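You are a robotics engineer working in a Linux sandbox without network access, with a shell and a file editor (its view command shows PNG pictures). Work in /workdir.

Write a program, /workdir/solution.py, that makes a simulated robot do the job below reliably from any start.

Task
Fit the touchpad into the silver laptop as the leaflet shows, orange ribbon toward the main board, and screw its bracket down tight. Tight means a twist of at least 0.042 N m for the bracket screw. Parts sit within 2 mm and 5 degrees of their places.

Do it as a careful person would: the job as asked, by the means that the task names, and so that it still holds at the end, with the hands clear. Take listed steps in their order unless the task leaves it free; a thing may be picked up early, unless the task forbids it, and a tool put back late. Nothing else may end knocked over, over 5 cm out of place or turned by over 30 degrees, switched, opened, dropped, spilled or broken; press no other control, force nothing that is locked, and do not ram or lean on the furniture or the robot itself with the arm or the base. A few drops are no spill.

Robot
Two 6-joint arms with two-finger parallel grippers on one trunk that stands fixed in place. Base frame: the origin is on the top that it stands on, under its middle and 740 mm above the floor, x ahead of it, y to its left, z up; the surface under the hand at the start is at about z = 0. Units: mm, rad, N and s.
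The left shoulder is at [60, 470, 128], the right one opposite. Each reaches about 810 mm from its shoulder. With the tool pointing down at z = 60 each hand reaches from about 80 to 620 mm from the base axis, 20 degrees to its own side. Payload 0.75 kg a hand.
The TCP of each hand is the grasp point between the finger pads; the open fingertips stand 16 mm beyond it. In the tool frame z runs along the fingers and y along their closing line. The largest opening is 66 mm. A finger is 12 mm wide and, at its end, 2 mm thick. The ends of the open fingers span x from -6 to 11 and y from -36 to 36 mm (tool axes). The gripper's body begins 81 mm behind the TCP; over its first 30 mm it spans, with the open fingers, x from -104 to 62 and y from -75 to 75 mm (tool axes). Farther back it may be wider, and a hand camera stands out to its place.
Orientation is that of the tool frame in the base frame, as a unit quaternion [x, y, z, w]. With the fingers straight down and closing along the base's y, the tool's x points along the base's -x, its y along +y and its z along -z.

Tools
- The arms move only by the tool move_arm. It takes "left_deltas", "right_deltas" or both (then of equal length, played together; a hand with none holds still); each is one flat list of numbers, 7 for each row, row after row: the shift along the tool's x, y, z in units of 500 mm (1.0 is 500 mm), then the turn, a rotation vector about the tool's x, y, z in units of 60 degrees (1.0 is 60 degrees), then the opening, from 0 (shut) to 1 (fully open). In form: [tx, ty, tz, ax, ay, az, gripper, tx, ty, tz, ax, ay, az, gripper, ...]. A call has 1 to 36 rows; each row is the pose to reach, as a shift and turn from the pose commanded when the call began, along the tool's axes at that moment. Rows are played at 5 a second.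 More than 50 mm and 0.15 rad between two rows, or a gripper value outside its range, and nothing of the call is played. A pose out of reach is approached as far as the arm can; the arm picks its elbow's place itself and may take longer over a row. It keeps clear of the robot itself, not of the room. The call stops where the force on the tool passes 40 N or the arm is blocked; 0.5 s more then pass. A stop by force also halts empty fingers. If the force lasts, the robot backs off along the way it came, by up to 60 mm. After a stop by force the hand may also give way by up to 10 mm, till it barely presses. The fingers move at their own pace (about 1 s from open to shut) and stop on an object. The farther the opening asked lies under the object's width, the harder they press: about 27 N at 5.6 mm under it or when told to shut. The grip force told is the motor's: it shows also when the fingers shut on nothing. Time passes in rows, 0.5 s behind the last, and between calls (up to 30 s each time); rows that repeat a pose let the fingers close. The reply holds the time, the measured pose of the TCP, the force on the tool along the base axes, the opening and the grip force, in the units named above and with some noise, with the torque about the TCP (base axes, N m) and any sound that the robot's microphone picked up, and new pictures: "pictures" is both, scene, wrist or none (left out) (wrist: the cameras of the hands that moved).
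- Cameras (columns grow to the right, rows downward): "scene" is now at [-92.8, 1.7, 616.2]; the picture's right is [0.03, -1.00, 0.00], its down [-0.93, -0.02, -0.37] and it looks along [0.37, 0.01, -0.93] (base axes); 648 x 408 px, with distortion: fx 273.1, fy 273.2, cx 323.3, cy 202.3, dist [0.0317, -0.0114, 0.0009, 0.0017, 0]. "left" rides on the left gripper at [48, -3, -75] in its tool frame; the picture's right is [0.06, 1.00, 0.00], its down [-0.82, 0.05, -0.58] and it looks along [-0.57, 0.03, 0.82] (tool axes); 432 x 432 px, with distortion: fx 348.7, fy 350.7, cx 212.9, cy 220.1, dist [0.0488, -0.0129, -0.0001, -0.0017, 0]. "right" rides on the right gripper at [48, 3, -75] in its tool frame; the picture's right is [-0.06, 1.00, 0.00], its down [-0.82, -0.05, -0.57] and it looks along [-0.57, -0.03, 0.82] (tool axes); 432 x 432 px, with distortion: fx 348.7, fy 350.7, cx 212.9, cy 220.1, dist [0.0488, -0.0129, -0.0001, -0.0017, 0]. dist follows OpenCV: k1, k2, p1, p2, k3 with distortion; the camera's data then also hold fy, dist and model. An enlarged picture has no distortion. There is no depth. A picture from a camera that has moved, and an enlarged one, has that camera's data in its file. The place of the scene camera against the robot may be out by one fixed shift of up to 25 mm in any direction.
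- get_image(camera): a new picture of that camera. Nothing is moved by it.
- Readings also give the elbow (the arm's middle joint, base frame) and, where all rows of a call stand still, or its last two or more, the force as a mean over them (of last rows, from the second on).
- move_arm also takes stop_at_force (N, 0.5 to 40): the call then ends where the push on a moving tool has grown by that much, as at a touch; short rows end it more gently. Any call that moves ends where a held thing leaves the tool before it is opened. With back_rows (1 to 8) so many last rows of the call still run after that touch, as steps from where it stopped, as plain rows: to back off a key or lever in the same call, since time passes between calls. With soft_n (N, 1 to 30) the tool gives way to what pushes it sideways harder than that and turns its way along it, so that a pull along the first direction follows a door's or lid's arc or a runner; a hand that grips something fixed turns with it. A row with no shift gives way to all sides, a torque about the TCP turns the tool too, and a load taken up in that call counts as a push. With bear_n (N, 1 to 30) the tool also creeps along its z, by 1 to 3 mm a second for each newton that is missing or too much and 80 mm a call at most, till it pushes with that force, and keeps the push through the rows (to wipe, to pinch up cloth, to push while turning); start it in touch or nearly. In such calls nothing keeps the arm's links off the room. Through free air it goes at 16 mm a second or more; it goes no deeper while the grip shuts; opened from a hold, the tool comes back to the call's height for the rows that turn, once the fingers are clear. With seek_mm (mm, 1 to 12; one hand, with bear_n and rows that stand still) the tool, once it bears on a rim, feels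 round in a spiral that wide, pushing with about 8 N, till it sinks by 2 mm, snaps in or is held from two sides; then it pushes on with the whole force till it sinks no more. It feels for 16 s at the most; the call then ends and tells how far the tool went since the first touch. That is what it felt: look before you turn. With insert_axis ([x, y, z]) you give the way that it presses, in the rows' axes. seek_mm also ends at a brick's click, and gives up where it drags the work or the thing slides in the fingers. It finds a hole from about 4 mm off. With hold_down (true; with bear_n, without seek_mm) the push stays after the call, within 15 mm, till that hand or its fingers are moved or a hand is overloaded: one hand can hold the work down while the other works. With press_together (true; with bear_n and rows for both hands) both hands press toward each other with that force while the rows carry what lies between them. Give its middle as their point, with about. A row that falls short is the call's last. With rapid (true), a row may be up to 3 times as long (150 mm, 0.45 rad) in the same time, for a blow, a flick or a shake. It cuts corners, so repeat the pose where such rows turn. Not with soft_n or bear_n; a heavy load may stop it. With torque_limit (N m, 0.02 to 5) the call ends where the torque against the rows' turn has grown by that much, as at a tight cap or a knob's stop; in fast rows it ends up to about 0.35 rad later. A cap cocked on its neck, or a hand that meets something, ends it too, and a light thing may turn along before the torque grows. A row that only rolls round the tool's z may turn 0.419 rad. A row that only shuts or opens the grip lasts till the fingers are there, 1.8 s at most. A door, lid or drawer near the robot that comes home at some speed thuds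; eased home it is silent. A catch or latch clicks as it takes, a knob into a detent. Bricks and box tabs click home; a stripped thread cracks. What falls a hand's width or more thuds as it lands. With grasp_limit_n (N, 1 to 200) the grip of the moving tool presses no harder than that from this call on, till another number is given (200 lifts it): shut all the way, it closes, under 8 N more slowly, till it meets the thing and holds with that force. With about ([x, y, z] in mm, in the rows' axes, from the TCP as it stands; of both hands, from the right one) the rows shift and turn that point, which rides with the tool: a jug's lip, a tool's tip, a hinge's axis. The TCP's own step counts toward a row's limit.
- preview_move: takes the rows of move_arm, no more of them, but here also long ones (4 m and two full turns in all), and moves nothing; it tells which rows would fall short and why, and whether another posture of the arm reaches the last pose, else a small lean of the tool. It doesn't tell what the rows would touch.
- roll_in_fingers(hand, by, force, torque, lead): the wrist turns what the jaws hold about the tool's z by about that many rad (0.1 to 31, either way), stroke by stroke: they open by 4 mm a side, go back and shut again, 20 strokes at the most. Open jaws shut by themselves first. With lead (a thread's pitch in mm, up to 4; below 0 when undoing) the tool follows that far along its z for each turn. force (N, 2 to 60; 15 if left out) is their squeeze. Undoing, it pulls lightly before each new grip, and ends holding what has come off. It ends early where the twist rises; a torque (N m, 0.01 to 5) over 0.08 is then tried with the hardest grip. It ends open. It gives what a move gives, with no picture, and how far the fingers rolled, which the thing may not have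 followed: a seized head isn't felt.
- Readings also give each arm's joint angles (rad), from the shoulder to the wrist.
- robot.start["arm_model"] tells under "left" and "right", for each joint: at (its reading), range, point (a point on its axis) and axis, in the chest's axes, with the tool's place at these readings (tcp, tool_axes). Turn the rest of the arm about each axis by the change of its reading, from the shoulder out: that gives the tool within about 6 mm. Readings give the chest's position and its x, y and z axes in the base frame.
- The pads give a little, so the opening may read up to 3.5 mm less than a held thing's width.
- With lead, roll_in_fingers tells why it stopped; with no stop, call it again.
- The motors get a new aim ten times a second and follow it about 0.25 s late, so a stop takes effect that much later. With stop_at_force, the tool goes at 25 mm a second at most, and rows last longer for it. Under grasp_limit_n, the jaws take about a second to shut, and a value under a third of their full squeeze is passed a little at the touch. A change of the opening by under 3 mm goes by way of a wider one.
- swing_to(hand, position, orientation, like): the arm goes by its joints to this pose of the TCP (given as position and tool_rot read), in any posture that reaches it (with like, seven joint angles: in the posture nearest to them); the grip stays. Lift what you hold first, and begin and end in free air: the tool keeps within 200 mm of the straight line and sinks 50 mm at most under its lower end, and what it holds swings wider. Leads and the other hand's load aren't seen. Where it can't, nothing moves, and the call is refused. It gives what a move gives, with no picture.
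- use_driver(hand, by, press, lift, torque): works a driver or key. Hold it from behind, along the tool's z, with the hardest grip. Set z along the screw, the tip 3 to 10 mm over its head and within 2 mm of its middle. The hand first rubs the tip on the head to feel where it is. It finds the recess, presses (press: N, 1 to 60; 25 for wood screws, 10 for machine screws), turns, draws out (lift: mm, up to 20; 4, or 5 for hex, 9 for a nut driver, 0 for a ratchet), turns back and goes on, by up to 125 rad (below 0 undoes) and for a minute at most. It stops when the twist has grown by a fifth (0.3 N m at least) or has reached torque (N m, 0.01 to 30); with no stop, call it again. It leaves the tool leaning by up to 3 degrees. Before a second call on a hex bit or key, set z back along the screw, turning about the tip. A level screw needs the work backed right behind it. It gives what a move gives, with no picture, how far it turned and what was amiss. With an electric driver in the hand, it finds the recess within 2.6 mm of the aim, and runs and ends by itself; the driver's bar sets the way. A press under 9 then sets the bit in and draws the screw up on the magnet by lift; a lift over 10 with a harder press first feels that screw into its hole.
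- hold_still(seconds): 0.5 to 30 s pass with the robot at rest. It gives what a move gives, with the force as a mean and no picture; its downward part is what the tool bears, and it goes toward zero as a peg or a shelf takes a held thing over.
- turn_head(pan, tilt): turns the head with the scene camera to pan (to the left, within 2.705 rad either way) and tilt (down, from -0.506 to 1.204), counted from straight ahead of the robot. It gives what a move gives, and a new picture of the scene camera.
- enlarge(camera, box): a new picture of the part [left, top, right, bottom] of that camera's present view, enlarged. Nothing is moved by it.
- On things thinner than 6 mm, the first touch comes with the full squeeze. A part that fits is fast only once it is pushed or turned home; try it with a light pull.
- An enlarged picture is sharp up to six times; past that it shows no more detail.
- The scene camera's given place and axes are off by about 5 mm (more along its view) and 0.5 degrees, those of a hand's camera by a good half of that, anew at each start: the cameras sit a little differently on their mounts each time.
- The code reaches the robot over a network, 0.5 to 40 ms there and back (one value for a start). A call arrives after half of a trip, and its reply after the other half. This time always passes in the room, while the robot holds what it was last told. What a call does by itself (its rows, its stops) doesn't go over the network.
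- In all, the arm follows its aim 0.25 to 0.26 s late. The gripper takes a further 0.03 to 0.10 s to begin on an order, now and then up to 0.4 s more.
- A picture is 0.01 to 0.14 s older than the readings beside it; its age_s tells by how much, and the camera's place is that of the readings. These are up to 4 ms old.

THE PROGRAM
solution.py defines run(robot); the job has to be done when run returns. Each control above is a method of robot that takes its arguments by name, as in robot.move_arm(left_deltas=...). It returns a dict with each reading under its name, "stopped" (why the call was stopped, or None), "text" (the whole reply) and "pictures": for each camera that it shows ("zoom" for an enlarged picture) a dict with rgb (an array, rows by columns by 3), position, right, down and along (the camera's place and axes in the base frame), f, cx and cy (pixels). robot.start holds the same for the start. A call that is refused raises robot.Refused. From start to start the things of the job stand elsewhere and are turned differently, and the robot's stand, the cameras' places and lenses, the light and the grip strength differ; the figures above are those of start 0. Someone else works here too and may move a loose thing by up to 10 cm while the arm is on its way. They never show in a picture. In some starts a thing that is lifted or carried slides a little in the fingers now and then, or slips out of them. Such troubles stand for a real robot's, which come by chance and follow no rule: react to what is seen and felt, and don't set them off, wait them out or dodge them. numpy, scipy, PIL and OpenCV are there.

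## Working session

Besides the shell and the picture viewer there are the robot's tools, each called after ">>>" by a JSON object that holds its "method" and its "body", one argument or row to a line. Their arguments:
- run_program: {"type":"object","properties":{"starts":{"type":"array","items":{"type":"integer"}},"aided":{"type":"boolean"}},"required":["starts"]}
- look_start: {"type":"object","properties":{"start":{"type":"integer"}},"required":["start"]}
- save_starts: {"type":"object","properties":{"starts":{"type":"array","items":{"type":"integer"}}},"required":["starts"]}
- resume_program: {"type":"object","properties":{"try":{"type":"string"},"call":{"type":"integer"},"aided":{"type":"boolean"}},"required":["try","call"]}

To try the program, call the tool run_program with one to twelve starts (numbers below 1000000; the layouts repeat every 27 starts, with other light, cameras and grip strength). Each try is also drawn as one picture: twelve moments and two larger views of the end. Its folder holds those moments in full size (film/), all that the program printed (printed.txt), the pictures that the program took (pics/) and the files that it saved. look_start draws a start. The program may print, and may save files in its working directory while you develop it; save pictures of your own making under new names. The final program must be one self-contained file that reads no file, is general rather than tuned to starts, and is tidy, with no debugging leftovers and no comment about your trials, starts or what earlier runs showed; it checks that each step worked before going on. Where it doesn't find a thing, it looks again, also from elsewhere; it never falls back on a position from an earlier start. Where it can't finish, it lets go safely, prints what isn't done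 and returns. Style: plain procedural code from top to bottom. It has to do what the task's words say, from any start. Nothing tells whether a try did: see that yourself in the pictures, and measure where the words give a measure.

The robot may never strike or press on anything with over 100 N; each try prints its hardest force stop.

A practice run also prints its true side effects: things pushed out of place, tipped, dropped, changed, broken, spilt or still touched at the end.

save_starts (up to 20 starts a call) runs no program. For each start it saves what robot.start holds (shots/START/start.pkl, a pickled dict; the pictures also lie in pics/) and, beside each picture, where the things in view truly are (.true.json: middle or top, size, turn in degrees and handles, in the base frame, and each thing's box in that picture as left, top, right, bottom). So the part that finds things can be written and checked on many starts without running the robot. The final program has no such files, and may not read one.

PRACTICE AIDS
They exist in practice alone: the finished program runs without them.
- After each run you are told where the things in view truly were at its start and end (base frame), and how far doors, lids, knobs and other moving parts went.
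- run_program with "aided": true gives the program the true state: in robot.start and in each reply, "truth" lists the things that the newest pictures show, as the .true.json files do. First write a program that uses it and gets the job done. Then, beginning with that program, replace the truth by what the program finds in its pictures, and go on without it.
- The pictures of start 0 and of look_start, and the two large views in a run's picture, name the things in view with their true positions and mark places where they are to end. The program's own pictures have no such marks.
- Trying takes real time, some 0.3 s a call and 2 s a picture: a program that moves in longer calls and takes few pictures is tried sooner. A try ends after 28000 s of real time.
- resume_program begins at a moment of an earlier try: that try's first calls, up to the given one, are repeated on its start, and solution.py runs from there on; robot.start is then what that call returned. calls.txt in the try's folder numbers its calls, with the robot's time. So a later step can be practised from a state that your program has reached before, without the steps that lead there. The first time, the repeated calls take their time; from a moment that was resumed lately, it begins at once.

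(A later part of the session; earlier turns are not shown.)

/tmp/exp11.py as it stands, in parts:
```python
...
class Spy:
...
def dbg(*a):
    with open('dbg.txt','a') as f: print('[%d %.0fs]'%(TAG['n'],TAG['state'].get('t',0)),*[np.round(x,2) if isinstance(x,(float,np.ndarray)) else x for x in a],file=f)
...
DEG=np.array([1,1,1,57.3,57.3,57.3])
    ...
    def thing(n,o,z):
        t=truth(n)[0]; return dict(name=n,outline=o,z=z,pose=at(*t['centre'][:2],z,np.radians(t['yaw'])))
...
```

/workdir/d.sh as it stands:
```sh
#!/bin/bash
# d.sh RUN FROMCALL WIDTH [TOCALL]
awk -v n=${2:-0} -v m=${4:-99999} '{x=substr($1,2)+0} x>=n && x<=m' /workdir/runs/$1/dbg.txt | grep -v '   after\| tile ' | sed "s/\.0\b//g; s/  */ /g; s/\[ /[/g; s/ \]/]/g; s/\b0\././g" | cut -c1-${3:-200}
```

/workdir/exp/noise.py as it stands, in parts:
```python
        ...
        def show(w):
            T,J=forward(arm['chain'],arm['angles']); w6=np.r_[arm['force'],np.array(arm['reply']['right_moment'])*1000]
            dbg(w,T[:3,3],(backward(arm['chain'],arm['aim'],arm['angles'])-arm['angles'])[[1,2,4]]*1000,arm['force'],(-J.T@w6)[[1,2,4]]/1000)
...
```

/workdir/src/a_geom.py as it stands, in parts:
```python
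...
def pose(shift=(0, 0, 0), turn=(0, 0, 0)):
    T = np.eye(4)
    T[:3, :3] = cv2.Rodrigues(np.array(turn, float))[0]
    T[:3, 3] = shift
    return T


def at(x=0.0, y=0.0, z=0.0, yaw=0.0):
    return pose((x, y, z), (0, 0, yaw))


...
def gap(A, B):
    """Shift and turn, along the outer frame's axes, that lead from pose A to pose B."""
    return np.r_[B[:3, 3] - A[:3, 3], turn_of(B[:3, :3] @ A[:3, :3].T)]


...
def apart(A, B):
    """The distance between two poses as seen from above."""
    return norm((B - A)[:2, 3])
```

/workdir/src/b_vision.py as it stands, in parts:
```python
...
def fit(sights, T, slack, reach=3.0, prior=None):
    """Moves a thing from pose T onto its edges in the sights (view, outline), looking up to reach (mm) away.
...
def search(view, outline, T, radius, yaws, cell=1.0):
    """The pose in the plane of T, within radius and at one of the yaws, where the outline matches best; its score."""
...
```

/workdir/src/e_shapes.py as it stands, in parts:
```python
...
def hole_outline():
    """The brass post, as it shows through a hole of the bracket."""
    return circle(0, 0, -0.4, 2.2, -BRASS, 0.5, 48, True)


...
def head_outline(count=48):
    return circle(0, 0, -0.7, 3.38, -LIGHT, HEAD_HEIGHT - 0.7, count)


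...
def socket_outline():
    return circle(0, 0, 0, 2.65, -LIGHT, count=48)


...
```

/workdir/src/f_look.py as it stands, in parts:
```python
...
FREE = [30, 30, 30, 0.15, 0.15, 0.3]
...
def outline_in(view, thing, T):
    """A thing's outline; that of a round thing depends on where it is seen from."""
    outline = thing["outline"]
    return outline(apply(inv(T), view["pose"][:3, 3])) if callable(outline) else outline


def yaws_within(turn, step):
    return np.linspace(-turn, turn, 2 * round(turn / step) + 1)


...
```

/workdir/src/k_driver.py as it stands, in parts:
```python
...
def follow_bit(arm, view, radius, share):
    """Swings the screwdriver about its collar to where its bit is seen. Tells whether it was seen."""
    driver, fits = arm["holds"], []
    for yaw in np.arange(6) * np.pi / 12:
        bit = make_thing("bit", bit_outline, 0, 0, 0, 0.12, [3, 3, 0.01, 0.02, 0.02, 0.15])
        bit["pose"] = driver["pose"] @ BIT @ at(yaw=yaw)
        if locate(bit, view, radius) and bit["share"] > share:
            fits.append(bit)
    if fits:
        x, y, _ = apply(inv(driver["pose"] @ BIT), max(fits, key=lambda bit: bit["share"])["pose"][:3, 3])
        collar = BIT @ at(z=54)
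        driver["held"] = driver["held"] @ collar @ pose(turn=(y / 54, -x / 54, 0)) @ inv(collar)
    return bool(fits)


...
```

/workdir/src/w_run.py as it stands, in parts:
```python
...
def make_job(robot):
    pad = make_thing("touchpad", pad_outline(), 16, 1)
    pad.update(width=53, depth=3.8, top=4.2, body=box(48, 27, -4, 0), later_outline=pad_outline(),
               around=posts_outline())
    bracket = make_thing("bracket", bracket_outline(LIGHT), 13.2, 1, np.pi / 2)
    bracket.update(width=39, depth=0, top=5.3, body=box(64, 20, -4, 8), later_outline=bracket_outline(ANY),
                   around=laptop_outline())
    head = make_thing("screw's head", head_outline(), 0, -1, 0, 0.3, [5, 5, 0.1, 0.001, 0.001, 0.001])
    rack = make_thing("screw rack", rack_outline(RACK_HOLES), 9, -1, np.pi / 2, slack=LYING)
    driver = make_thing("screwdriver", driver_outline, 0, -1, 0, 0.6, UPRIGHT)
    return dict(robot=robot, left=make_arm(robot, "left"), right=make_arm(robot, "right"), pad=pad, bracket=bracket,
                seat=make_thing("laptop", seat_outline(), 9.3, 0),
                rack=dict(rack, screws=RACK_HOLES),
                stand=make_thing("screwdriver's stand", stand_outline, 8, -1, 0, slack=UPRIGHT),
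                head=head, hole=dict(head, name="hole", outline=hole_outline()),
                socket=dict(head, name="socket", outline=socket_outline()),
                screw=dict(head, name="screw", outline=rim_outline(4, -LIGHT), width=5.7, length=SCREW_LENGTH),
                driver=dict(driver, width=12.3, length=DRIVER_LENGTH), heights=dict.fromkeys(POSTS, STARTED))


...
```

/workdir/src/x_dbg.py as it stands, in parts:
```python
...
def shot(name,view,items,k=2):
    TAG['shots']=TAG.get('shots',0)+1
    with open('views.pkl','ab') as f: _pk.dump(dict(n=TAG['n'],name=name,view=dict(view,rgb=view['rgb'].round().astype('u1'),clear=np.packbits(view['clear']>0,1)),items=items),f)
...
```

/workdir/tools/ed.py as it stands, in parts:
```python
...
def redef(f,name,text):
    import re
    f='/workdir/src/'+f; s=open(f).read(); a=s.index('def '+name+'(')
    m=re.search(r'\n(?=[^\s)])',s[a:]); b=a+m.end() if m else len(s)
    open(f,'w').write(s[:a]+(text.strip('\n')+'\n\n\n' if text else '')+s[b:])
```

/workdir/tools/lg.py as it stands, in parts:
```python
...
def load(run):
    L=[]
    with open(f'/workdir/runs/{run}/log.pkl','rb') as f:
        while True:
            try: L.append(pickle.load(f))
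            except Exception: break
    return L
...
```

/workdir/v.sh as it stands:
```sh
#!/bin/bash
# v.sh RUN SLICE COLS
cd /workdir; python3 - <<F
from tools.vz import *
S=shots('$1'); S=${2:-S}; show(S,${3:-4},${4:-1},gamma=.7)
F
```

View /tmp/a.png

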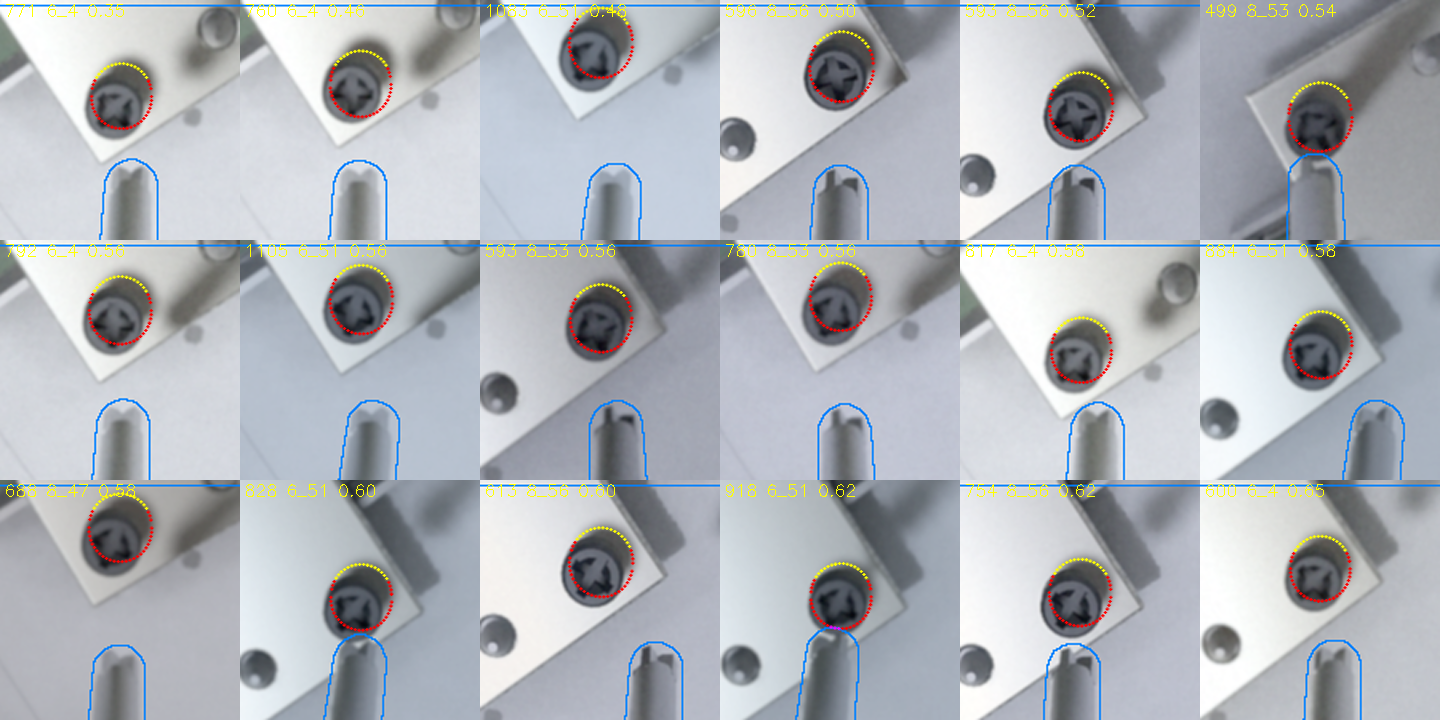

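```bash
cd /workdir; python3 - <<'E'
from tools.ed import *
redef('f_look.py','locate','''
def refine(thing, view, prior, slack):
    T = prior
    for reach in (5, 2):
        T, share, information = fit([(view, outline_in(view, thing, T))], T, slack, reach * thing["cell"], prior)
    return T, share, information


def locate(thing, view, radius=0.0, turn=0.0, slack=None, heights=(0,)):
    """Finds a thing in a view, within a radius and turn of its pose. Keeps the new pose and tells if it is there."""
    T, score = thing["pose"], 1.0
    if radius:
        yaws, cell = yaws_within(min(turn, thing["turn"]), 0.07), thing["cell"] * np.interp(radius, (8, 60), (1, 2))
        T, score = max((search(view, outline_in(view, thing, T), at(z=z) @ T, radius, yaws, cell) for z in heights),
                       key=lambda found: found[1])
    fits = [refine(thing, view, T @ at(*shift), slack or thing["slack"]) for shift in [(0, 0), *thing["decoys"]]]
    T, share, information = max(fits, key=lambda found: found[1])
    dbg('locate', thing['name'], score, share, gap(thing['pose'], T) * DEG, '@', T[:3, 3]); shot(thing['name'], view, [(outline_in(view, thing, T), T)])  # DBG
    if share < thing["least"] or (radius > 10 and score < 0.12):
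        return False
    thing.update(pose=T, share=share, information=information)
    return True
''')
redef('g_find.py','make_thing','''
def make_thing(name, outline, z, side, turn=np.pi, cell=1.0, slack=FREE, least=0.6):
    """A thing whose origin stands z above the table and that looks the same after twice the turn.

    It counts as seen where the least share of its outline shows; "decoys" are shifts at which its shadow may pass
    for it. Until it is found, its pose only tells on which side of the table the search begins."""
    return dict(name=name, outline=outline, z=z, pose=at(170, 300 * side, z), turn=turn, cell=cell, slack=slack,
                least=least, decoys=[])
''')
sub('w_run.py','''    head = make_thing("screw's head", head_outline(), 0, -1, 0, 0.3, [5, 5, 0.1, 0.001, 0.001, 0.001])
''','''    hole = make_thing("hole", hole_outline(), 0, -1, 0, 0.3, [5, 5, 0.1, 0.001, 0.001, 0.001])
    shadows = [(1.5 * np.cos(angle), 1.5 * np.sin(angle)) for angle in np.arange(6) * np.pi / 3]
''','''head=head, hole=dict(head, name="hole", outline=hole_outline()),
                socket=dict(head, name="socket", outline=socket_outline()),
                screw=dict(head,''','''hole=hole, socket=dict(hole, name="socket", outline=socket_outline()),
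                head=dict(hole, name="screw's head", outline=head_outline(), least=0.8, decoys=shadows),
                screw=dict(hole,''')
sub('k_driver.py','0.02, 0.02, 0.15])','0.02, 0.02, 0.15], share)',' and bit["share"] > share:',':')
from tools.vz import *
H=pickle.load(open('/tmp/heads.pkl','rb'))
shadows = [(1.5 * np.cos(angle), 1.5 * np.sin(angle)) for angle in np.arange(6) * np.pi / 3]
import time;t0=time.time()
for h in H:
    h['view']['rgb']=h['view']['rgb'].astype('f4'); o,T=h['items'][0]; h['sh']=fit([(h['view'],o)],T,[5,5,.1,.001,.001,.001],.6)[1]
    t=make_thing("h", head_outline(), 0, -1, 0, 0.3, [5, 5, 0.1, 0.001, 0.001, 0.001],0); t.update(pose=T,decoys=shadows); locate(t,h['view'],3)
    h['d']=apart(T,t['pose']); h['s2']=t['share']; h['items']=[(o,t['pose'])]; h['name']+=' %.2f %.1f'%(h['s2'],h['d'])
print((time.time()-t0)/len(H),np.histogram([h['s2'] for h in H],[0,.6,.7,.8,.85,.9,.95,1.01])[0], np.sort([h['d'] for h in H if h['sh']>.8])[-8:].round(2))
show(sorted(H,key=lambda h:h['s2'])[:6]+sorted([h for h in H if h['sh']>.8],key=lambda h:-h['d'])[:6]+[h for h in H if h['sh']<.8][::12],6,1.6,gamma=.6)
import collections,re
C=collections.defaultdict(list)
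for d in glob.glob('runs/06[68]_*/dbg.txt'):
    for l in open(d):
        m=re.search(r'locate (\D+) (-?[\d.]+) ([\d.]+)',l)
        if m: C[m[1]].append(float(m[3]))
for k,v in C.items(): print(k,np.histogram(v,[0,.5,.6,.7,.8,.85,.9,.95,1.01])[0])
E
```

```text
0.09148708254587455 [  0   0   0   0   2  41 933] [0.01 0.01 0.01 0.01 0.01 0.01 0.01 0.88]
laptop [  0   0   0   2  24  40  50 196]
screwdriver's stand [ 14   0   0   1   1   8  19 105]
touchpad [  3   0   2   1   1   5  30 149]
bracket [  8  11   1  11  14  25  45 190]
screw rack [  0   0   0   0   0   1   4 211]
screw's head [  7  30  29   3   0   1  30 876]
screw [  3   8   7  14  12  16  15 271]
hole [ 0  0  0  2  4  8 29 56]
screwdriver [  1   6   8   8  12  36  96 934]
bit [ 41  97 217  86  10  24  30 695]
socket [ 0  0  0  2  0  0  0 26]
```

View /tmp/a.png

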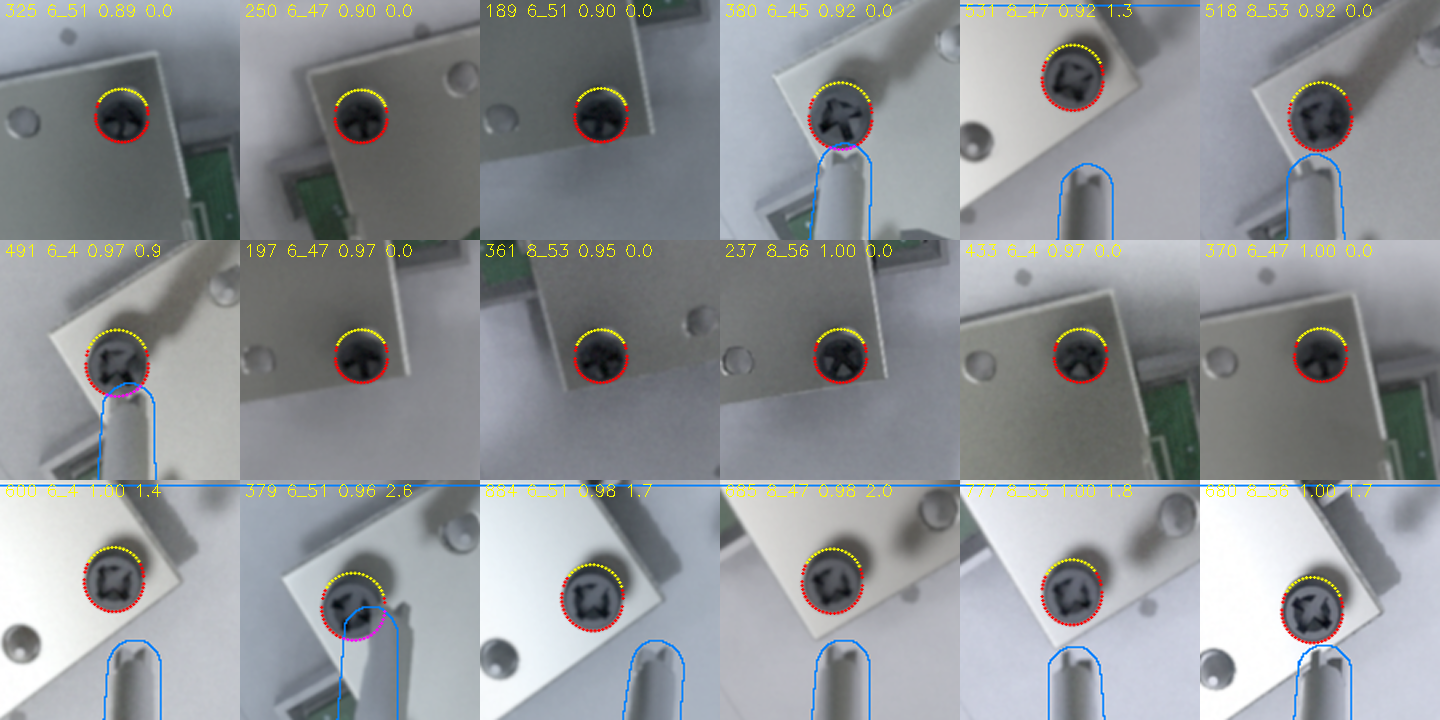

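```bash
cd /workdir; ./d.sh 068_start60 88 130 125 | sed 's/ [0-9]*s\]//'; ./d.sh 068_start53 361 260 371 | sed 's/ [0-9]*s\]//'; ./v.sh 068_start60 "[s for s in S if s['name']=='bracket' and 90<s['n']<125][1::3]" 4 0.8
```

```text
[90 grab bracket 39.5 [3.3 .01 -.26 .04 .64 -.75]
[97 locate bracket 1 .54 [.17 -.69 -1.01 -9.95 1.03 -.25] @ [145.39 25.22 32.47]
[97 locate bracket .28 .54 [.17 -.69 -1.01 -9.95 1.03 -.25] @ [145.39 25.22 32.47]
[97 TROUBLE fit_part the bracket was not seen in the fingers
[99 locate bracket 1 .53 [.13 -.64 -.86 -9.69 1.45 -.21] @ [145.35 25.38 32.42]
[99 locate bracket .29 .53 [.13 -.64 -.86 -9.69 1.45 -.21] @ [145.35 25.38 32.42]
[99 TROUBLE fit_part the bracket was not seen in the fingers
[101 locate bracket 1 .52 [.09 -.63 -.55 -9.28 1.27 -.2] @ [145.11 25.4 32.64]
[101 locate bracket .29 .52 [.09 -.63 -.55 -9.28 1.27 -.2] @ [145.11 25.4 32.64]
[101 TROUBLE fit_part the bracket was not seen in the fingers
[103 locate bracket 1 .56 [.08 -.63 -.62 -9.38 1.38 -.26] @ [145.09 25.7 32.1]
[103 locate bracket .3 .56 [.08 -.63 -.62 -9.38 1.38 -.26] @ [145.09 25.7 32.1]
[103 TROUBLE fit_part the bracket was not seen in the fingers
[105 locate bracket 1 .54 [.12 -.63 -.73 -9.55 1.63 -.29] @ [144.93 25.85 31.69]
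[105 locate bracket .3 .54 [.12 -.63 -.73 -9.55 1.63 -.29] @ [144.93 25.85 31.69]
[105 TROUBLE fit_part the bracket was not seen in the fingers
[107 locate bracket 1 .75 [.16 -.55 -1.34 -13.39 1.86 -.69] @ [144.96 26.04 30.89]
[107 locate laptop .23 .88 [. -.13 .16 -.04 -.06 .07] @ [144.74 25.45 9.46]
[110 locate bracket 1 .86 [-.23 -.15 1.46 1.43 -1.06 .1] @ [144.26 24.67 24.66]
[110 locate laptop .17 .87 [.46 -.3 .11 -.03 -.06 -.05] @ [145.2 25.16 9.41]
[116 lower 3 [-.34 . 2.59 . .27 .17] [-.7 2.8 3.]
[117 lower 0 [-.31 -.16 2.38 .01 .12 .05] [. 1.3 7.2]
[118 lower -.7 [-.35 -.25 2.23 -.02 . -.07] [-1. 2.7 10.1]
[123 locate bracket .68 .9 [.46 .45 -1.37 .19 .08 .01] @ [145.31 25.35 15.46]
[123 locate laptop .58 1 [.01 .29 -.22 .03 .03 .06] @ [145.22 25.45 9.08]
[123 PLACED bracket [.09 .09 1.08 -.06 .14 -.11] bracket:[139, 30, 18] y-90 t0 laptop:[208, 30, 10] y-90 t0
[123 STEP measure the right arm 159
[361 locate bracket .2 .77 [-2.06 .23 -.48 -.29 -.15 -1.12] @ [140.22 30.14 14.12]
[361 locate screw's head .75 .92 [-.7 .06 -.01 . -. -.] @ [154.91 87.86 20.29]
[361 STARTED [-.7 .06] [153, 88, 17] y-177 t0
[361 STEP set screw 4 521
[365 grasp screw rack [110.2 -342.05 15.14] .06 .08
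[366 DETOUR 0 [155.63 87. 30.46] [110.2 -342.05 85.14]
[368 TROUBLE set_screw the right arm was stopped
```

View /tmp/a.png

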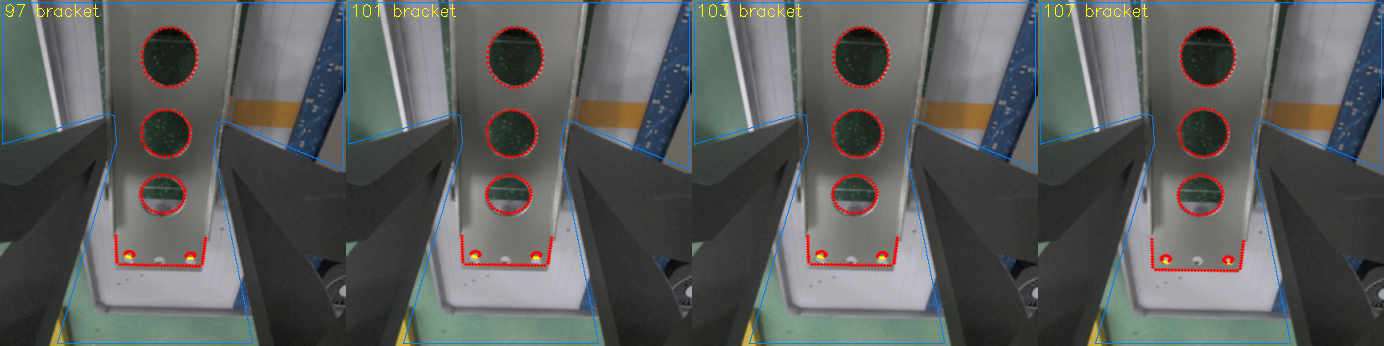

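```bash
cd /workdir; ls; wc -l src/*; cat build.sh final.sh rs.sh t.sh s.sh v.sh d.sh
```

```text
__pycache__
build.sh
d.sh
exp
final.sh
old
p.sh
pics
q.sh
rs.sh
runs
s.sh
shots
solution.py
src
start0
t.sh
tools
v.sh
    7 src/0_doc.txt
   86 src/a_geom.py
  215 src/b_vision.py
   37 src/c_kin.py
  333 src/d_motion.py
  133 src/e_shapes.py
  112 src/f_look.py
   39 src/g_find.py
   99 src/h_travel.py
   60 src/i_parts.py
  145 src/j_screws.py
  211 src/k_driver.py
   26 src/kin.py
   85 src/w_run.py
   46 src/x0.py
   40 src/x_dbg.py
    5 src/x_exp.py
 1679 total
#!/bin/bash
# build.sh [extra.py]: debugging build
cd /workdir; cat src/[a-w]_*.py src/x_dbg.py src/x_exp.py $1 > solution.py; python3 tools/undef.py solution.py
#!/bin/bash
# final.sh : build without debugging lines
cd /workdir; cat src/0_doc.txt src/[a-w]_*.py | grep -v '# DBG$' > solution.py; python3 tools/undef.py solution.py; awk 'length>120' solution.py; grep -n "dbg\|shot(\|TAG" solution.py; wc -l solution.py
#!/bin/bash
# rs.sh RUN CALL exp.py : debug build that resumes
cd /workdir; python3 tools/resume.py $1 $2 > /tmp/res.py; cat $3 >> /tmp/res.py; ./build.sh /tmp/res.py
#!/bin/bash
# t.sh RUNNO : troubles of each start
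cd /workdir; for d in $(ls -d runs/$1_start* | sort -V); do grep 'TROUBLE' $d/dbg.txt | sed 's/TROUBLE //' | cut -c1-130 | uniq -f2 -c | sed "s/^ */${d#*start} /"; done
#!/bin/bash
# s.sh RUNGLOB : strokes in brief
cd /workdir; python3 - "$@" <<'E'
import glob,re,sys
for d in sorted(sum((glob.glob('runs/'+a) for a in sys.argv[1:]),[]),key=lambda s:int(re.findall(r'start(\d+)',s)[0])):
    L=open(d+'/dbg.txt').read().split('\n'); o=''; on=False; taps=0; last=None; pr=None
    for l in L:
        v=[float(x) for x in re.findall(r'-?\d+\.\d*',l)]
        if 'FOUND BIT' in l: on=True; o+='\n  %s F(%.1f,%.1f c%.1f)'%(l.split()[0][1:],v[1],v[2],v[4]); last=v[1]; taps=0
        elif not on: continue
        elif ' tap ' in l: taps+=1
        elif '] bit ' in l:
            if abs(v[0]-last)>.4: o+=' <%s x%.1f>'%(l.split()[0][1:],v[0])
            last=v[0]
        elif 'pressed' in l: pr=v
        elif 'STROKE' in l:
            w=l.split(']')[3].split(); a=float(w[1])
            o+=' %d%s'%(taps,{'tight':'T','stiff':'S'}.get(w[2],'+')); taps=0; pr=None
            if (v[1]**2+v[2]**2)**.5>1.3 and a>-2.6: o+='!%.1f'%(v[1]**2+v[2]**2)**.5
        elif 'TROUBLE' in l: o+=' TROUBLE:'+l.split('TROUBLE')[1][12:50]
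        elif 'RESEAT' in l: o+=' RESEAT'
    print(d[5:],o)
E
#!/bin/bash
# v.sh RUN SLICE COLS
cd /workdir; python3 - <<F
from tools.vz import *
S=shots('$1'); S=${2:-S}; show(S,${3:-4},${4:-1},gamma=.7)
F
#!/bin/bash
# d.sh RUN FROMCALL WIDTH [TOCALL]
awk -v n=${2:-0} -v m=${4:-99999} '{x=substr($1,2)+0} x>=n && x<=m' /workdir/runs/$1/dbg.txt | grep -v '   after\| tile ' | sed "s/\.0\b//g; s/  */ /g; s/\[ /[/g; s/ \]/]/g; s/\b0\././g" | cut -c1-${3:-200}
```

```bash
cd /workdir; cat src/0_doc.txt src/a_geom.py src/b_vision.py src/e_shapes.py
```

```text
"""Fits the touchpad into the laptop and screws its bracket down.

The left hand lays in the touchpad and then the bracket. The right hand sets the four screws with its fingers,
tightens them with the screwdriver and puts that back. Things are found by fitting their outlines to the edges
in the pictures, and heights are felt by tapping.
"""

import cv2
import numpy as np
from scipy.spatial import ConvexHull
from scipy.spatial.transform import Rotation


class Trouble(Exception):
    """A step did not work; the text tells what was seen or felt."""


def need(condition, trouble):
    if not condition:
        raise Trouble(trouble)


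# ---------------------------------------------------------------- poses (4 x 4, mm and rad)


def pose(shift=(0, 0, 0), turn=(0, 0, 0)):
    T = np.eye(4)
    T[:3, :3] = cv2.Rodrigues(np.array(turn, float))[0]
    T[:3, 3] = shift
    return T


def at(x=0.0, y=0.0, z=0.0, yaw=0.0):
    return pose((x, y, z), (0, 0, yaw))


def inv(T):
    return np.linalg.inv(T)


def apply(T, points):
    return np.asarray(points, float) @ T[:3, :3].T + T[:3, 3]


def turn_of(T):
    return Rotation.from_matrix(T[:3, :3]).as_rotvec()


def yaw_of(T):
    return float(np.arctan2(T[1, 0], T[0, 0]))


def tilt_of(T):
    return float(np.arccos(min(1.0, abs(T[2, 2]))))


def wrap(angle, period=2 * np.pi):
    return (angle + period / 2) % period - period / 2


def norm(v):
    return float(np.linalg.norm(v))


def gap(A, B):
    """Shift and turn, along the outer frame's axes, that lead from pose A to pose B."""
    return np.r_[B[:3, 3] - A[:3, 3], turn_of(B[:3, :3] @ A[:3, :3].T)]


def over(T, x=0.0, y=0.0, z=0.0, yaw=0.0, lean=0.0):
    """The pose of a hand that points down at a place given in the frame T."""
    return T @ at(x, y, z, yaw) @ pose(turn=(0, np.pi + lean, 0))


def level(T, z):
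    return at(T[0, 3], T[1, 3], z, yaw_of(T))


def raised(T, height):
    return at(z=max(0, height - T[2, 3])) @ T


def along_sight(T, view, z):
    """The pose at height z that looks, from the view, to be at the same place as T."""
    ray = T[:3, 3] - view["pose"][:3, 3]
    return pose(ray * (z - T[2, 3]) / ray[2]) @ T


def apart(A, B):
    """The distance between two poses as seen from above."""
    return norm((B - A)[:2, 3])


# ---------------------------------------------------------------- finding outlines in pictures
#
# An outline is an array with one row for each edge point: its place (3), the edge's direction (3), the way out
# of the shape (3), the colour mix that is greater inside than outside (3) and the height of the wall below it.

LIGHT = np.array([1, 1, 1]) / 3
WARM = np.array([1.0, 0, -1.0])
BRASS = np.array([0.5, 0, -1.0])
GREEN = np.array([-1.0, 2.0, -1.0])
ANY = np.zeros(3)


def line(a, b, colour, wall=0.0, step=1.5):
    """An edge from a to b, with the inside on its left."""
    a, b = np.array(a, float), np.array(b, float)
    count = max(1, round(norm(b - a) / step))
    along = (b - a) / norm(b - a)
    places = a + np.outer((np.arange(count) + 0.5) / count, b - a)
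    return np.c_[places, np.tile(np.r_[along, along[1], -along[0], 0, colour, wall], (count, 1))]


def rectangle(x0, x1, y0, y1, z, colour, wall=0.0, cut=0.7, step=1.5):
    sides = [((x0 + cut, y0), (x1 - cut, y0)), ((x1, y0 + cut), (x1, y1 - cut)),
             ((x1 - cut, y1), (x0 + cut, y1)), ((x0, y1 - cut), (x0, y0 + cut))]
    return np.vstack([line((*a, z), (*b, z), colour, wall, step) for a, b in sides])


def circle(x, y, z, radius, colour, wall=0.0, count=24, hole=False):
    a = np.arange(count) * 2 * np.pi / count
    out = np.c_[np.cos(a), np.sin(a), 0 * a]
    along = np.c_[-np.sin(a), np.cos(a), 0 * a]
    sign = -1 if hole else 1
    return np.c_[out * radius + (x, y, z), sign * along, sign * out, np.tile(np.r_[colour, wall], (count, 1))]


def seen_from(eye, points):
    return (points - eye)[:, :2] / (eye - points)[:, 2:]


def silhouette(corners, eye, colour, hiders=(), step=1.0):
    """The outline that a convex body shows to an eye above it, where other convex bodies don't cover it."""
    hull = corners[ConvexHull(seen_from(eye, corners)).vertices]
    outline = np.vstack([line(a, b, colour, step=step) for a, b in zip(hull, np.roll(hull, 1, 0))])
    outline[:, 6:9] = outline[:, :3] - corners.mean(0)
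    for hider in hiders:
        sides = ConvexHull(seen_from(eye, hider)).equations
        outline = outline[(seen_from(eye, outline[:, :3]) @ sides[:, :2].T + sides[:, 2] > 0).any(1)]
    return outline


def moved(outline, T):
    turned = [outline[:, k:k + 3] @ T[:3, :3].T for k in (3, 6)]
    return np.hstack([apply(T, outline[:, :3]), *turned, outline[:, 9:]])


def project(view, points):
    """Pixels and depths of points that are given in the frame in which the view has its pose."""
    local = apply(inv(view["pose"]), points)
    depth = np.maximum(local[..., 2], 1.0)
    return local[..., :2] / depth[..., None] * view["f"] + (view["cx"], view["cy"]), depth


def on_plane(view, pixel, z):
    ray = view["pose"][:3, :3] @ ((pixel[0] - view["cx"]) / view["f"], (pixel[1] - view["cy"]) / view["f"], 1)
    return view["pose"][:3, 3] + ray * (z - view["pose"][2, 3]) / ray[2]


def sample(image, pixels, border=cv2.BORDER_REPLICATE):
    grid = np.clip(pixels, -1e4, 1e4).astype(np.float32)
    if grid.ndim == 2:
        return cv2.remap(image, grid[None], None, cv2.INTER_LINEAR, borderMode=border)[0]
    return cv2.remap(image, grid, None, cv2.INTER_LINEAR, borderMode=border)


def make_view(picture, camera):
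    rgb = cv2.GaussianBlur(np.asarray(picture["rgb"], np.float32), (0, 0), 0.8)
    clear = np.zeros(rgb.shape[:2], np.uint8)
    clear[3:-3, 3:-3] = 255
    return dict(rgb=rgb, clear=clear, pose=camera, f=picture["f"], cx=picture["cx"], cy=picture["cy"])


def hide(view, corners, margin=2):
    """Marks what lies behind a convex body as not seen."""
    hull = cv2.convexHull(np.clip(project(view, corners)[0], -3e4, 3e4).round().astype(np.int32))
    cv2.fillPoly(view["clear"], [hull], 0)
    cv2.polylines(view["clear"], [hull], True, 0, 2 * int(margin) + 1)


def is_clear(view, pixels):
    return sample(view["clear"], pixels, cv2.BORDER_CONSTANT) == 255


def outward(along, out):
    normals = along[:, ::-1] * (1, -1) / (np.linalg.norm(along, axis=1)[:, None] + 1e-9)
    return normals * np.where((normals * out).sum(1) < 0, -1, 1)[:, None]


def lay_out(view, outline, T):
    """Where an outline at pose T shows: points, pixels, outward normals, doubt (pixels) and what is in sight.

    Where the wall under an edge faces the camera, the edge may show anywhere on that wall."""
    points = outline[:, :3].copy()
    pixels = project(view, apply(T, points))[0]
    along = project(view, apply(T, points + 0.05 * outline[:, 3:6]))[0] - pixels
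    out = project(view, apply(T, points + 0.05 * outline[:, 6:9]))[0] - pixels
    normals = outward(along, out)
    foot = project(view, apply(T, points - np.outer(outline[:, 12], (0, 0, 1))))[0]
    doubt = np.maximum(((foot - pixels) * normals).sum(1), 0) / 2
    points[:, 2] -= (doubt > 0) * outline[:, 12] / 2
    pixels = project(view, apply(T, points))[0]
    return points, pixels, normals, doubt, is_clear(view, pixels)


def find_edges(view, pixels, normals, colours, reach, least=0.03):
    """Looks along each normal for the step in colour; gives its distance in pixels, nan where there is none."""
    steps = np.arange(-np.ceil(reach) - 1.5, np.ceil(reach) + 1.6, 0.5)
    spots = pixels[:, None] + normals[:, None] * steps[:, None]
    side = normals[:, None, ::-1] * (1, -1)
    rgb = sum(sample(view["rgb"], spots + k * side) for k in (-1, 0, 1)) / 3
    fall = (rgb[:, :-4] - rgb[:, 4:]) / 2
    fall = np.where(colours.any(1)[:, None], (fall * colours[:, None]).sum(2), np.sqrt((fall ** 2).mean(2)))
    steps = steps[2:-2]
    contrast = fall / (rgb.mean(2)[:, 2:-2] + 20) * is_clear(view, spots[:, 2:-2])
    peak = (fall[:, 1:-1] >= fall[:, :-2]) & (fall[:, 1:-1] > fall[:, 2:]) & (contrast[:, 1:-1] > least)
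    merit = peak * np.sqrt(np.abs(contrast[:, 1:-1])) * np.exp(-0.7 * (steps[1:-1] / reach) ** 2)
    rows, best = np.arange(len(pixels)), merit.argmax(1) + 1
    a, b, c = fall[rows, best - 1], fall[rows, best], fall[rows, best + 1]
    found = steps[best] + 0.25 * (a - c) / np.minimum(a - 2 * b + c, -1e-6)
    return np.where(merit.max(1) > 0, found, np.nan)


def fit(sights, T, slack, reach=3.0, prior=None):
    """Moves a thing from pose T onto its edges in the sights (view, outline), looking up to reach (mm) away.

    slack tells how far the pose may lie from the prior, along and about its own axes (mm, rad). Gives the
    pose, the share of the points in sight that met an edge, and the pose's information matrix."""
    prior = T if prior is None else prior
    stiffness = np.diag(1 / np.square(slack))
    share, information = 0.0, stiffness
    for shrink in (1, 0.7, 0.4, 0.2, 0.1, 0):
        matches, in_sight = [], 0
        for view, outline in sights:
            points, pixels, normals, doubt, seen = lay_out(view, outline, T)
            if seen.sum() < 3:
                continue
            scale = view["f"] / np.median(project(view, apply(T, points[seen]))[1])
            span = max(2.5, 0.15 * scale, reach * shrink * scale)
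            seen &= doubt < span
            if not seen.any():
                continue
            in_sight += seen.sum()
            offset = find_edges(view, pixels[seen], normals[seen], outline[seen, 9:12], span)
            use = np.flatnonzero(seen)[np.isfinite(offset)]
            target = (pixels[use] * normals[use]).sum(1) + offset[np.isfinite(offset)]
            noise = np.hypot(max(0.35, 0.04 * scale, reach * shrink * scale / 4), doubt[use])
            matches.append((view, points[use], normals[use], target, noise))
        if sum(len(match[1]) for match in matches) < 8:
            return T, 0.0, stiffness
        for _ in range(4):
            slopes, misses = [], []
            for view, points, normals, target, noise in matches:
                M = inv(view["pose"]) @ T
                local = apply(M, points)
                flat = local[:, :2] / local[:, 2:]
                pull = np.c_[normals, -(normals * flat).sum(1)] * view["f"] / local[:, 2:] @ M[:3, :3]
                slopes.append(np.c_[pull, np.cross(points, pull)] / noise[:, None])
                misses.append((target - ((flat * view["f"] + (view["cx"], view["cy"])) * normals).sum(1)) / noise)
            slopes, misses = np.vstack(slopes), np.concatenate(misses)
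            weighted = slopes.T / (1 + (misses / 2.5) ** 2) ** 2
            information = weighted @ slopes / 4 + stiffness
            home = gap(np.eye(4), inv(T) @ prior)
            step = np.linalg.solve(information, weighted @ misses / 4 + stiffness @ home)
            T = T @ pose(step[:3], step[3:])
        share = (np.abs(misses) < 2.5).sum() / max(in_sight, 20)
    return T, float(share), information


def doubled(x, y):
    """Directions at twice their angle, so that opposite ones agree."""
    return np.stack([x * x - y * y, 2 * x * y], -1)


def search(view, outline, T, radius, yaws, cell=1.0):
    """The pose in the plane of T, within radius and at one of the yaws, where the outline matches best; its score."""
    size = int(np.hypot(*outline[:, :2].T).max() / cell * 1.15) + 3
    half = size + int(radius / cell)
    x, y = np.meshgrid(*[np.arange(-half, half + 1) * cell] * 2)
    pixels, depth = project(view, apply(T, np.dstack([x, y, 0 * x])))
    soft = cv2.GaussianBlur(view["rgb"], (0, 0), max(0.3, 0.4 * cell * view["f"] / max(depth[half, half], 50)))
    flat = cv2.GaussianBlur(np.log(sample(soft, pixels) + 20), (0, 0), 1.5)
    clear = cv2.erode(is_clear(view, pixels).astype(np.uint8), np.ones((3, 3), np.uint8))
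    dy, dx = np.gradient(flat, axis=(0, 1))
    fields = []
    for colour in np.unique(outline[:, 9:12], axis=0):
        slope = np.dstack([dx @ colour, dy @ colour]) if colour.any() else doubled(dx, dy).mean(2)
        slope *= (clear / (np.linalg.norm(slope, axis=2) + (0.04 if colour.any() else 0.04 ** 2)))[..., None]
        fields.append((colour.any(), (outline[:, 9:12] == colour).all(1), slope.astype(np.float32)))
    eye = apply(inv(T), view["pose"][:3, 3])
    best = (-np.inf, T)
    for yaw in yaws:
        rays = apply(at(yaw=yaw), [outline[:, :3] + 0.05 * way for way in (0, outline[:, 3:6], outline[:, 6:9])]) - eye
        points, along, out = (eye - rays * eye[2] / rays[..., 2:])[..., :2]
        out = outward(along - points, out - points)
        cells = np.clip((points / cell).round().astype(int) + size, 0, 2 * size)
        score = 0
        for signed, chosen, slope in fields:
            stamp = np.zeros((2 * size + 1, 2 * size + 1, 2), np.float32)
            np.add.at(stamp, (cells[chosen, 1], cells[chosen, 0]), (-out if signed else doubled(*out.T))[chosen])
            score = score + cv2.matchTemplate(slope, stamp, cv2.TM_CCORR) / len(outline)
        _, top, _, (column, row) = cv2.minMaxLoc(score)
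        if top > best[0]:
            best = (top, T @ at((column + size - half) * cell, (row + size - half) * cell, 0, yaw))
    return best[1], best[0]


# ---------------------------------------------------------------- the shapes of the things
#
# Each thing's x runs along it, and its y toward the main board where it belongs in the laptop. Its origin is the
# middle of its top face; the seat's is the middle of its floor.

POSTS = [(-58, -14.05), (58, 14.05), (-58, 14.05), (58, -14.05)]
POST_TOP = 4.55
RACK_HOLES = [32.2 * k for k in (-1.5, -0.5, 0.5, 1.5)]
RACK_TO_HEAD = 8.8
SCREW_LENGTH = 8.2
HEAD_HEIGHT = 3.8
DRIVER_LENGTH = 136.0
TUBE_TOP = 38.0

# Round bodies, as (height, radius) pairs.
CAP = [(-14, 8.0), (-12, 8.5), (-3, 8.5), (0, 6.0)]
HANDLE = [(-67, 9.7), (-14, 9.7)]
COLLAR = [(-86, 3.8), (-78, 6.77), (-67, 6.95)]
SHAFT = [(6, 2.15), (50, 2.15)]
BLADE = [(0, 1.28), (1.4, 2.15), (6, 2.15)]
FOOT = [(-8, 33.8), (0, 33.8)]
TUBE = [(0, 12), (90, 12)]


def round_body(profile, count=32):
    return np.vstack([circle(0, 0, z, radius, ANY, count=count)[:, :3] for z, radius in profile])


def laptop_outline():
    """What stays in sight of the laptop when the parts are in: the ribbon's lead and the main board's edge."""
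    return np.vstack([rectangle(-6, 6, 29.55, 58, 0.2, WARM),
                      line((-90, 58.08, 0.2), (-8, 58.08, 0.2), -LIGHT, step=3),
                      line((8, 58.08, 0.2), (90, 58.08, 0.2), -LIGHT, step=3)])


def posts_outline():
    return np.vstack([laptop_outline()] + [circle(x, y, POST_TOP, 4.15, WARM, POST_TOP) for x, y in POSTS])


def seat_outline():
    return np.vstack([posts_outline(), rectangle(-48, 48, -27, 27, 0, -LIGHT, cut=9.2)])


def pad_outline():
    board = np.vstack([rectangle(-47.5, 47.5, -26.5, 26.5, 0, GREEN, cut=2.1),
                       rectangle(-28.55, 40.28, -21.54, 21.32, 0, LIGHT, cut=1.1),
                       rectangle(-27.69, 39.42, -20.68, 20.46, 0, -LIGHT, cut=1.1)])
    ribbon = [line((-9.1, 26, 0.2), (-9.1, 22, 0.2), WARM, step=0.7),
              line((9.1, 22, 0.2), (9.1, 26, 0.2), WARM, step=0.7),
              line((8, 26.6, 0.2), (-8, 26.6, 0.2), WARM, step=0.7),
              line((-10, 14.37, 0.2), (10, 14.37, 0.2), LIGHT, step=0.7)]
    return np.vstack([board[(np.abs(board[:, 0]) > 13) | (board[:, 1] < 0)], *ribbon])


def bracket_outline(colour, posts=POSTS):
    ends = rectangle(-64, 64, -20, 20, 0, colour, 1.2)
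    windows = [circle(x, 0, 0, 9.13, colour, 1.2, 36, True) for x in (-26, 0, 26)]
    holes = [circle(x, y, 0, 2.0, colour, 1.2, 16, True) for x, y in posts]
    return np.vstack([ends[np.abs(ends[:, 0]) > 46], *windows, *holes])


def hole_outline():
    """The brass post, as it shows through a hole of the bracket."""
    return circle(0, 0, -0.4, 2.2, -BRASS, 0.5, 48, True)


def rack_outline(screws):
    heads = [moved(head_outline(24), at(x, 0, RACK_TO_HEAD)) for x in screws]
    return np.vstack([rectangle(-65, 65, -20, 20, 0, WARM, 9), *heads])


def head_outline(count=48):
    return circle(0, 0, -0.7, 3.38, -LIGHT, HEAD_HEIGHT - 0.7, count)


def rim_outline(width, colour):
    """The middle of that half of a head's rim where a hand's camera doesn't see the head's mirroring wall."""
    outline = circle(0, 0, -0.9, 3.45, colour, count=192)
    return outline[(outline[:, 0] > -0.2) & (np.abs(outline[:, 1]) < width / 2)]


def collar_outline(eye):
    outline = silhouette(round_body(COLLAR, 96), eye, WARM, step=0.3)
    return outline[(outline[:, 2] < -70) & (np.abs(outline[:, 1]) < 3.8)]


def driver_outline(eye):
    return np.vstack([silhouette(round_body(CAP, 48), eye, WARM),
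                      silhouette(round_body(COLLAR, 64), eye, WARM, [round_body(HANDLE)])])


def bit_outline(eye):
    """The two crossed blades and the shaft above them, about the screwdriver's end."""
    blade = np.vstack([box(radius, 0.46, z, z) for z, radius in BLADE])
    bodies = [blade, blade[:, [1, 0, 2]], round_body(SHAFT)]
    outline = np.vstack([silhouette(body, eye, -LIGHT, bodies[:k] + bodies[k + 1:], step)
                         for k, (body, step) in enumerate(zip(bodies, (0.15, 0.15, 1)))])
    return outline[outline[:, 2] < 20]


def stand_outline(eye):
    return silhouette(round_body(FOOT, 64), eye, -GREEN, [round_body(TUBE)], 3)


def socket_outline():
    return circle(0, 0, 0, 2.65, -LIGHT, count=48)


def finger_outline(width):
    """The edges of both fingers, about the point between their tips."""
    edges = [((8.52, -0.14, -0.11), (-1.2, -0.14, -0.03), (0, -1, 0.3)),
             ((-1.55, -0.14, -0.03), (-11.73, 2.6, -30), (-1, -1, 0)),
             ((8.52, -0.14, -0.11), (8.52, 1.43, -0.11), (1, 0, 0)),
             ((8.52, 1.43, -0.11), (12.47, 10.39, -20), (1, 0, 0))]
    finger = []
    for a, b, out in edges:
        finger.append(line(a, b, -LIGHT, step=0.7))
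        finger[-1][:, 6:9] = out
    finger = np.vstack(finger)
    finger[:, 1] += width / 2
    return np.vstack([finger, finger * np.r_[np.tile((1, -1, 1), 3), np.ones(4)]])


def finger_body(width, side):
    corners = np.array([(-1.6, -0.2, 0), (8.6, -0.2, 0), (8.6, 1.5, 0), (-1.6, 1.5, 0),
                        (-27, 6, -75), (24, 6, -75), (24, 36, -75), (-27, 36, -75)])
    return (corners + (0, width / 2, 0)) * (1, side, 1)


def box(x, y, z0, z1):
    return np.array([(i * x, j * y, z) for i in (-1, 1) for j in (-1, 1) for z in (z0, z1)], float)
```

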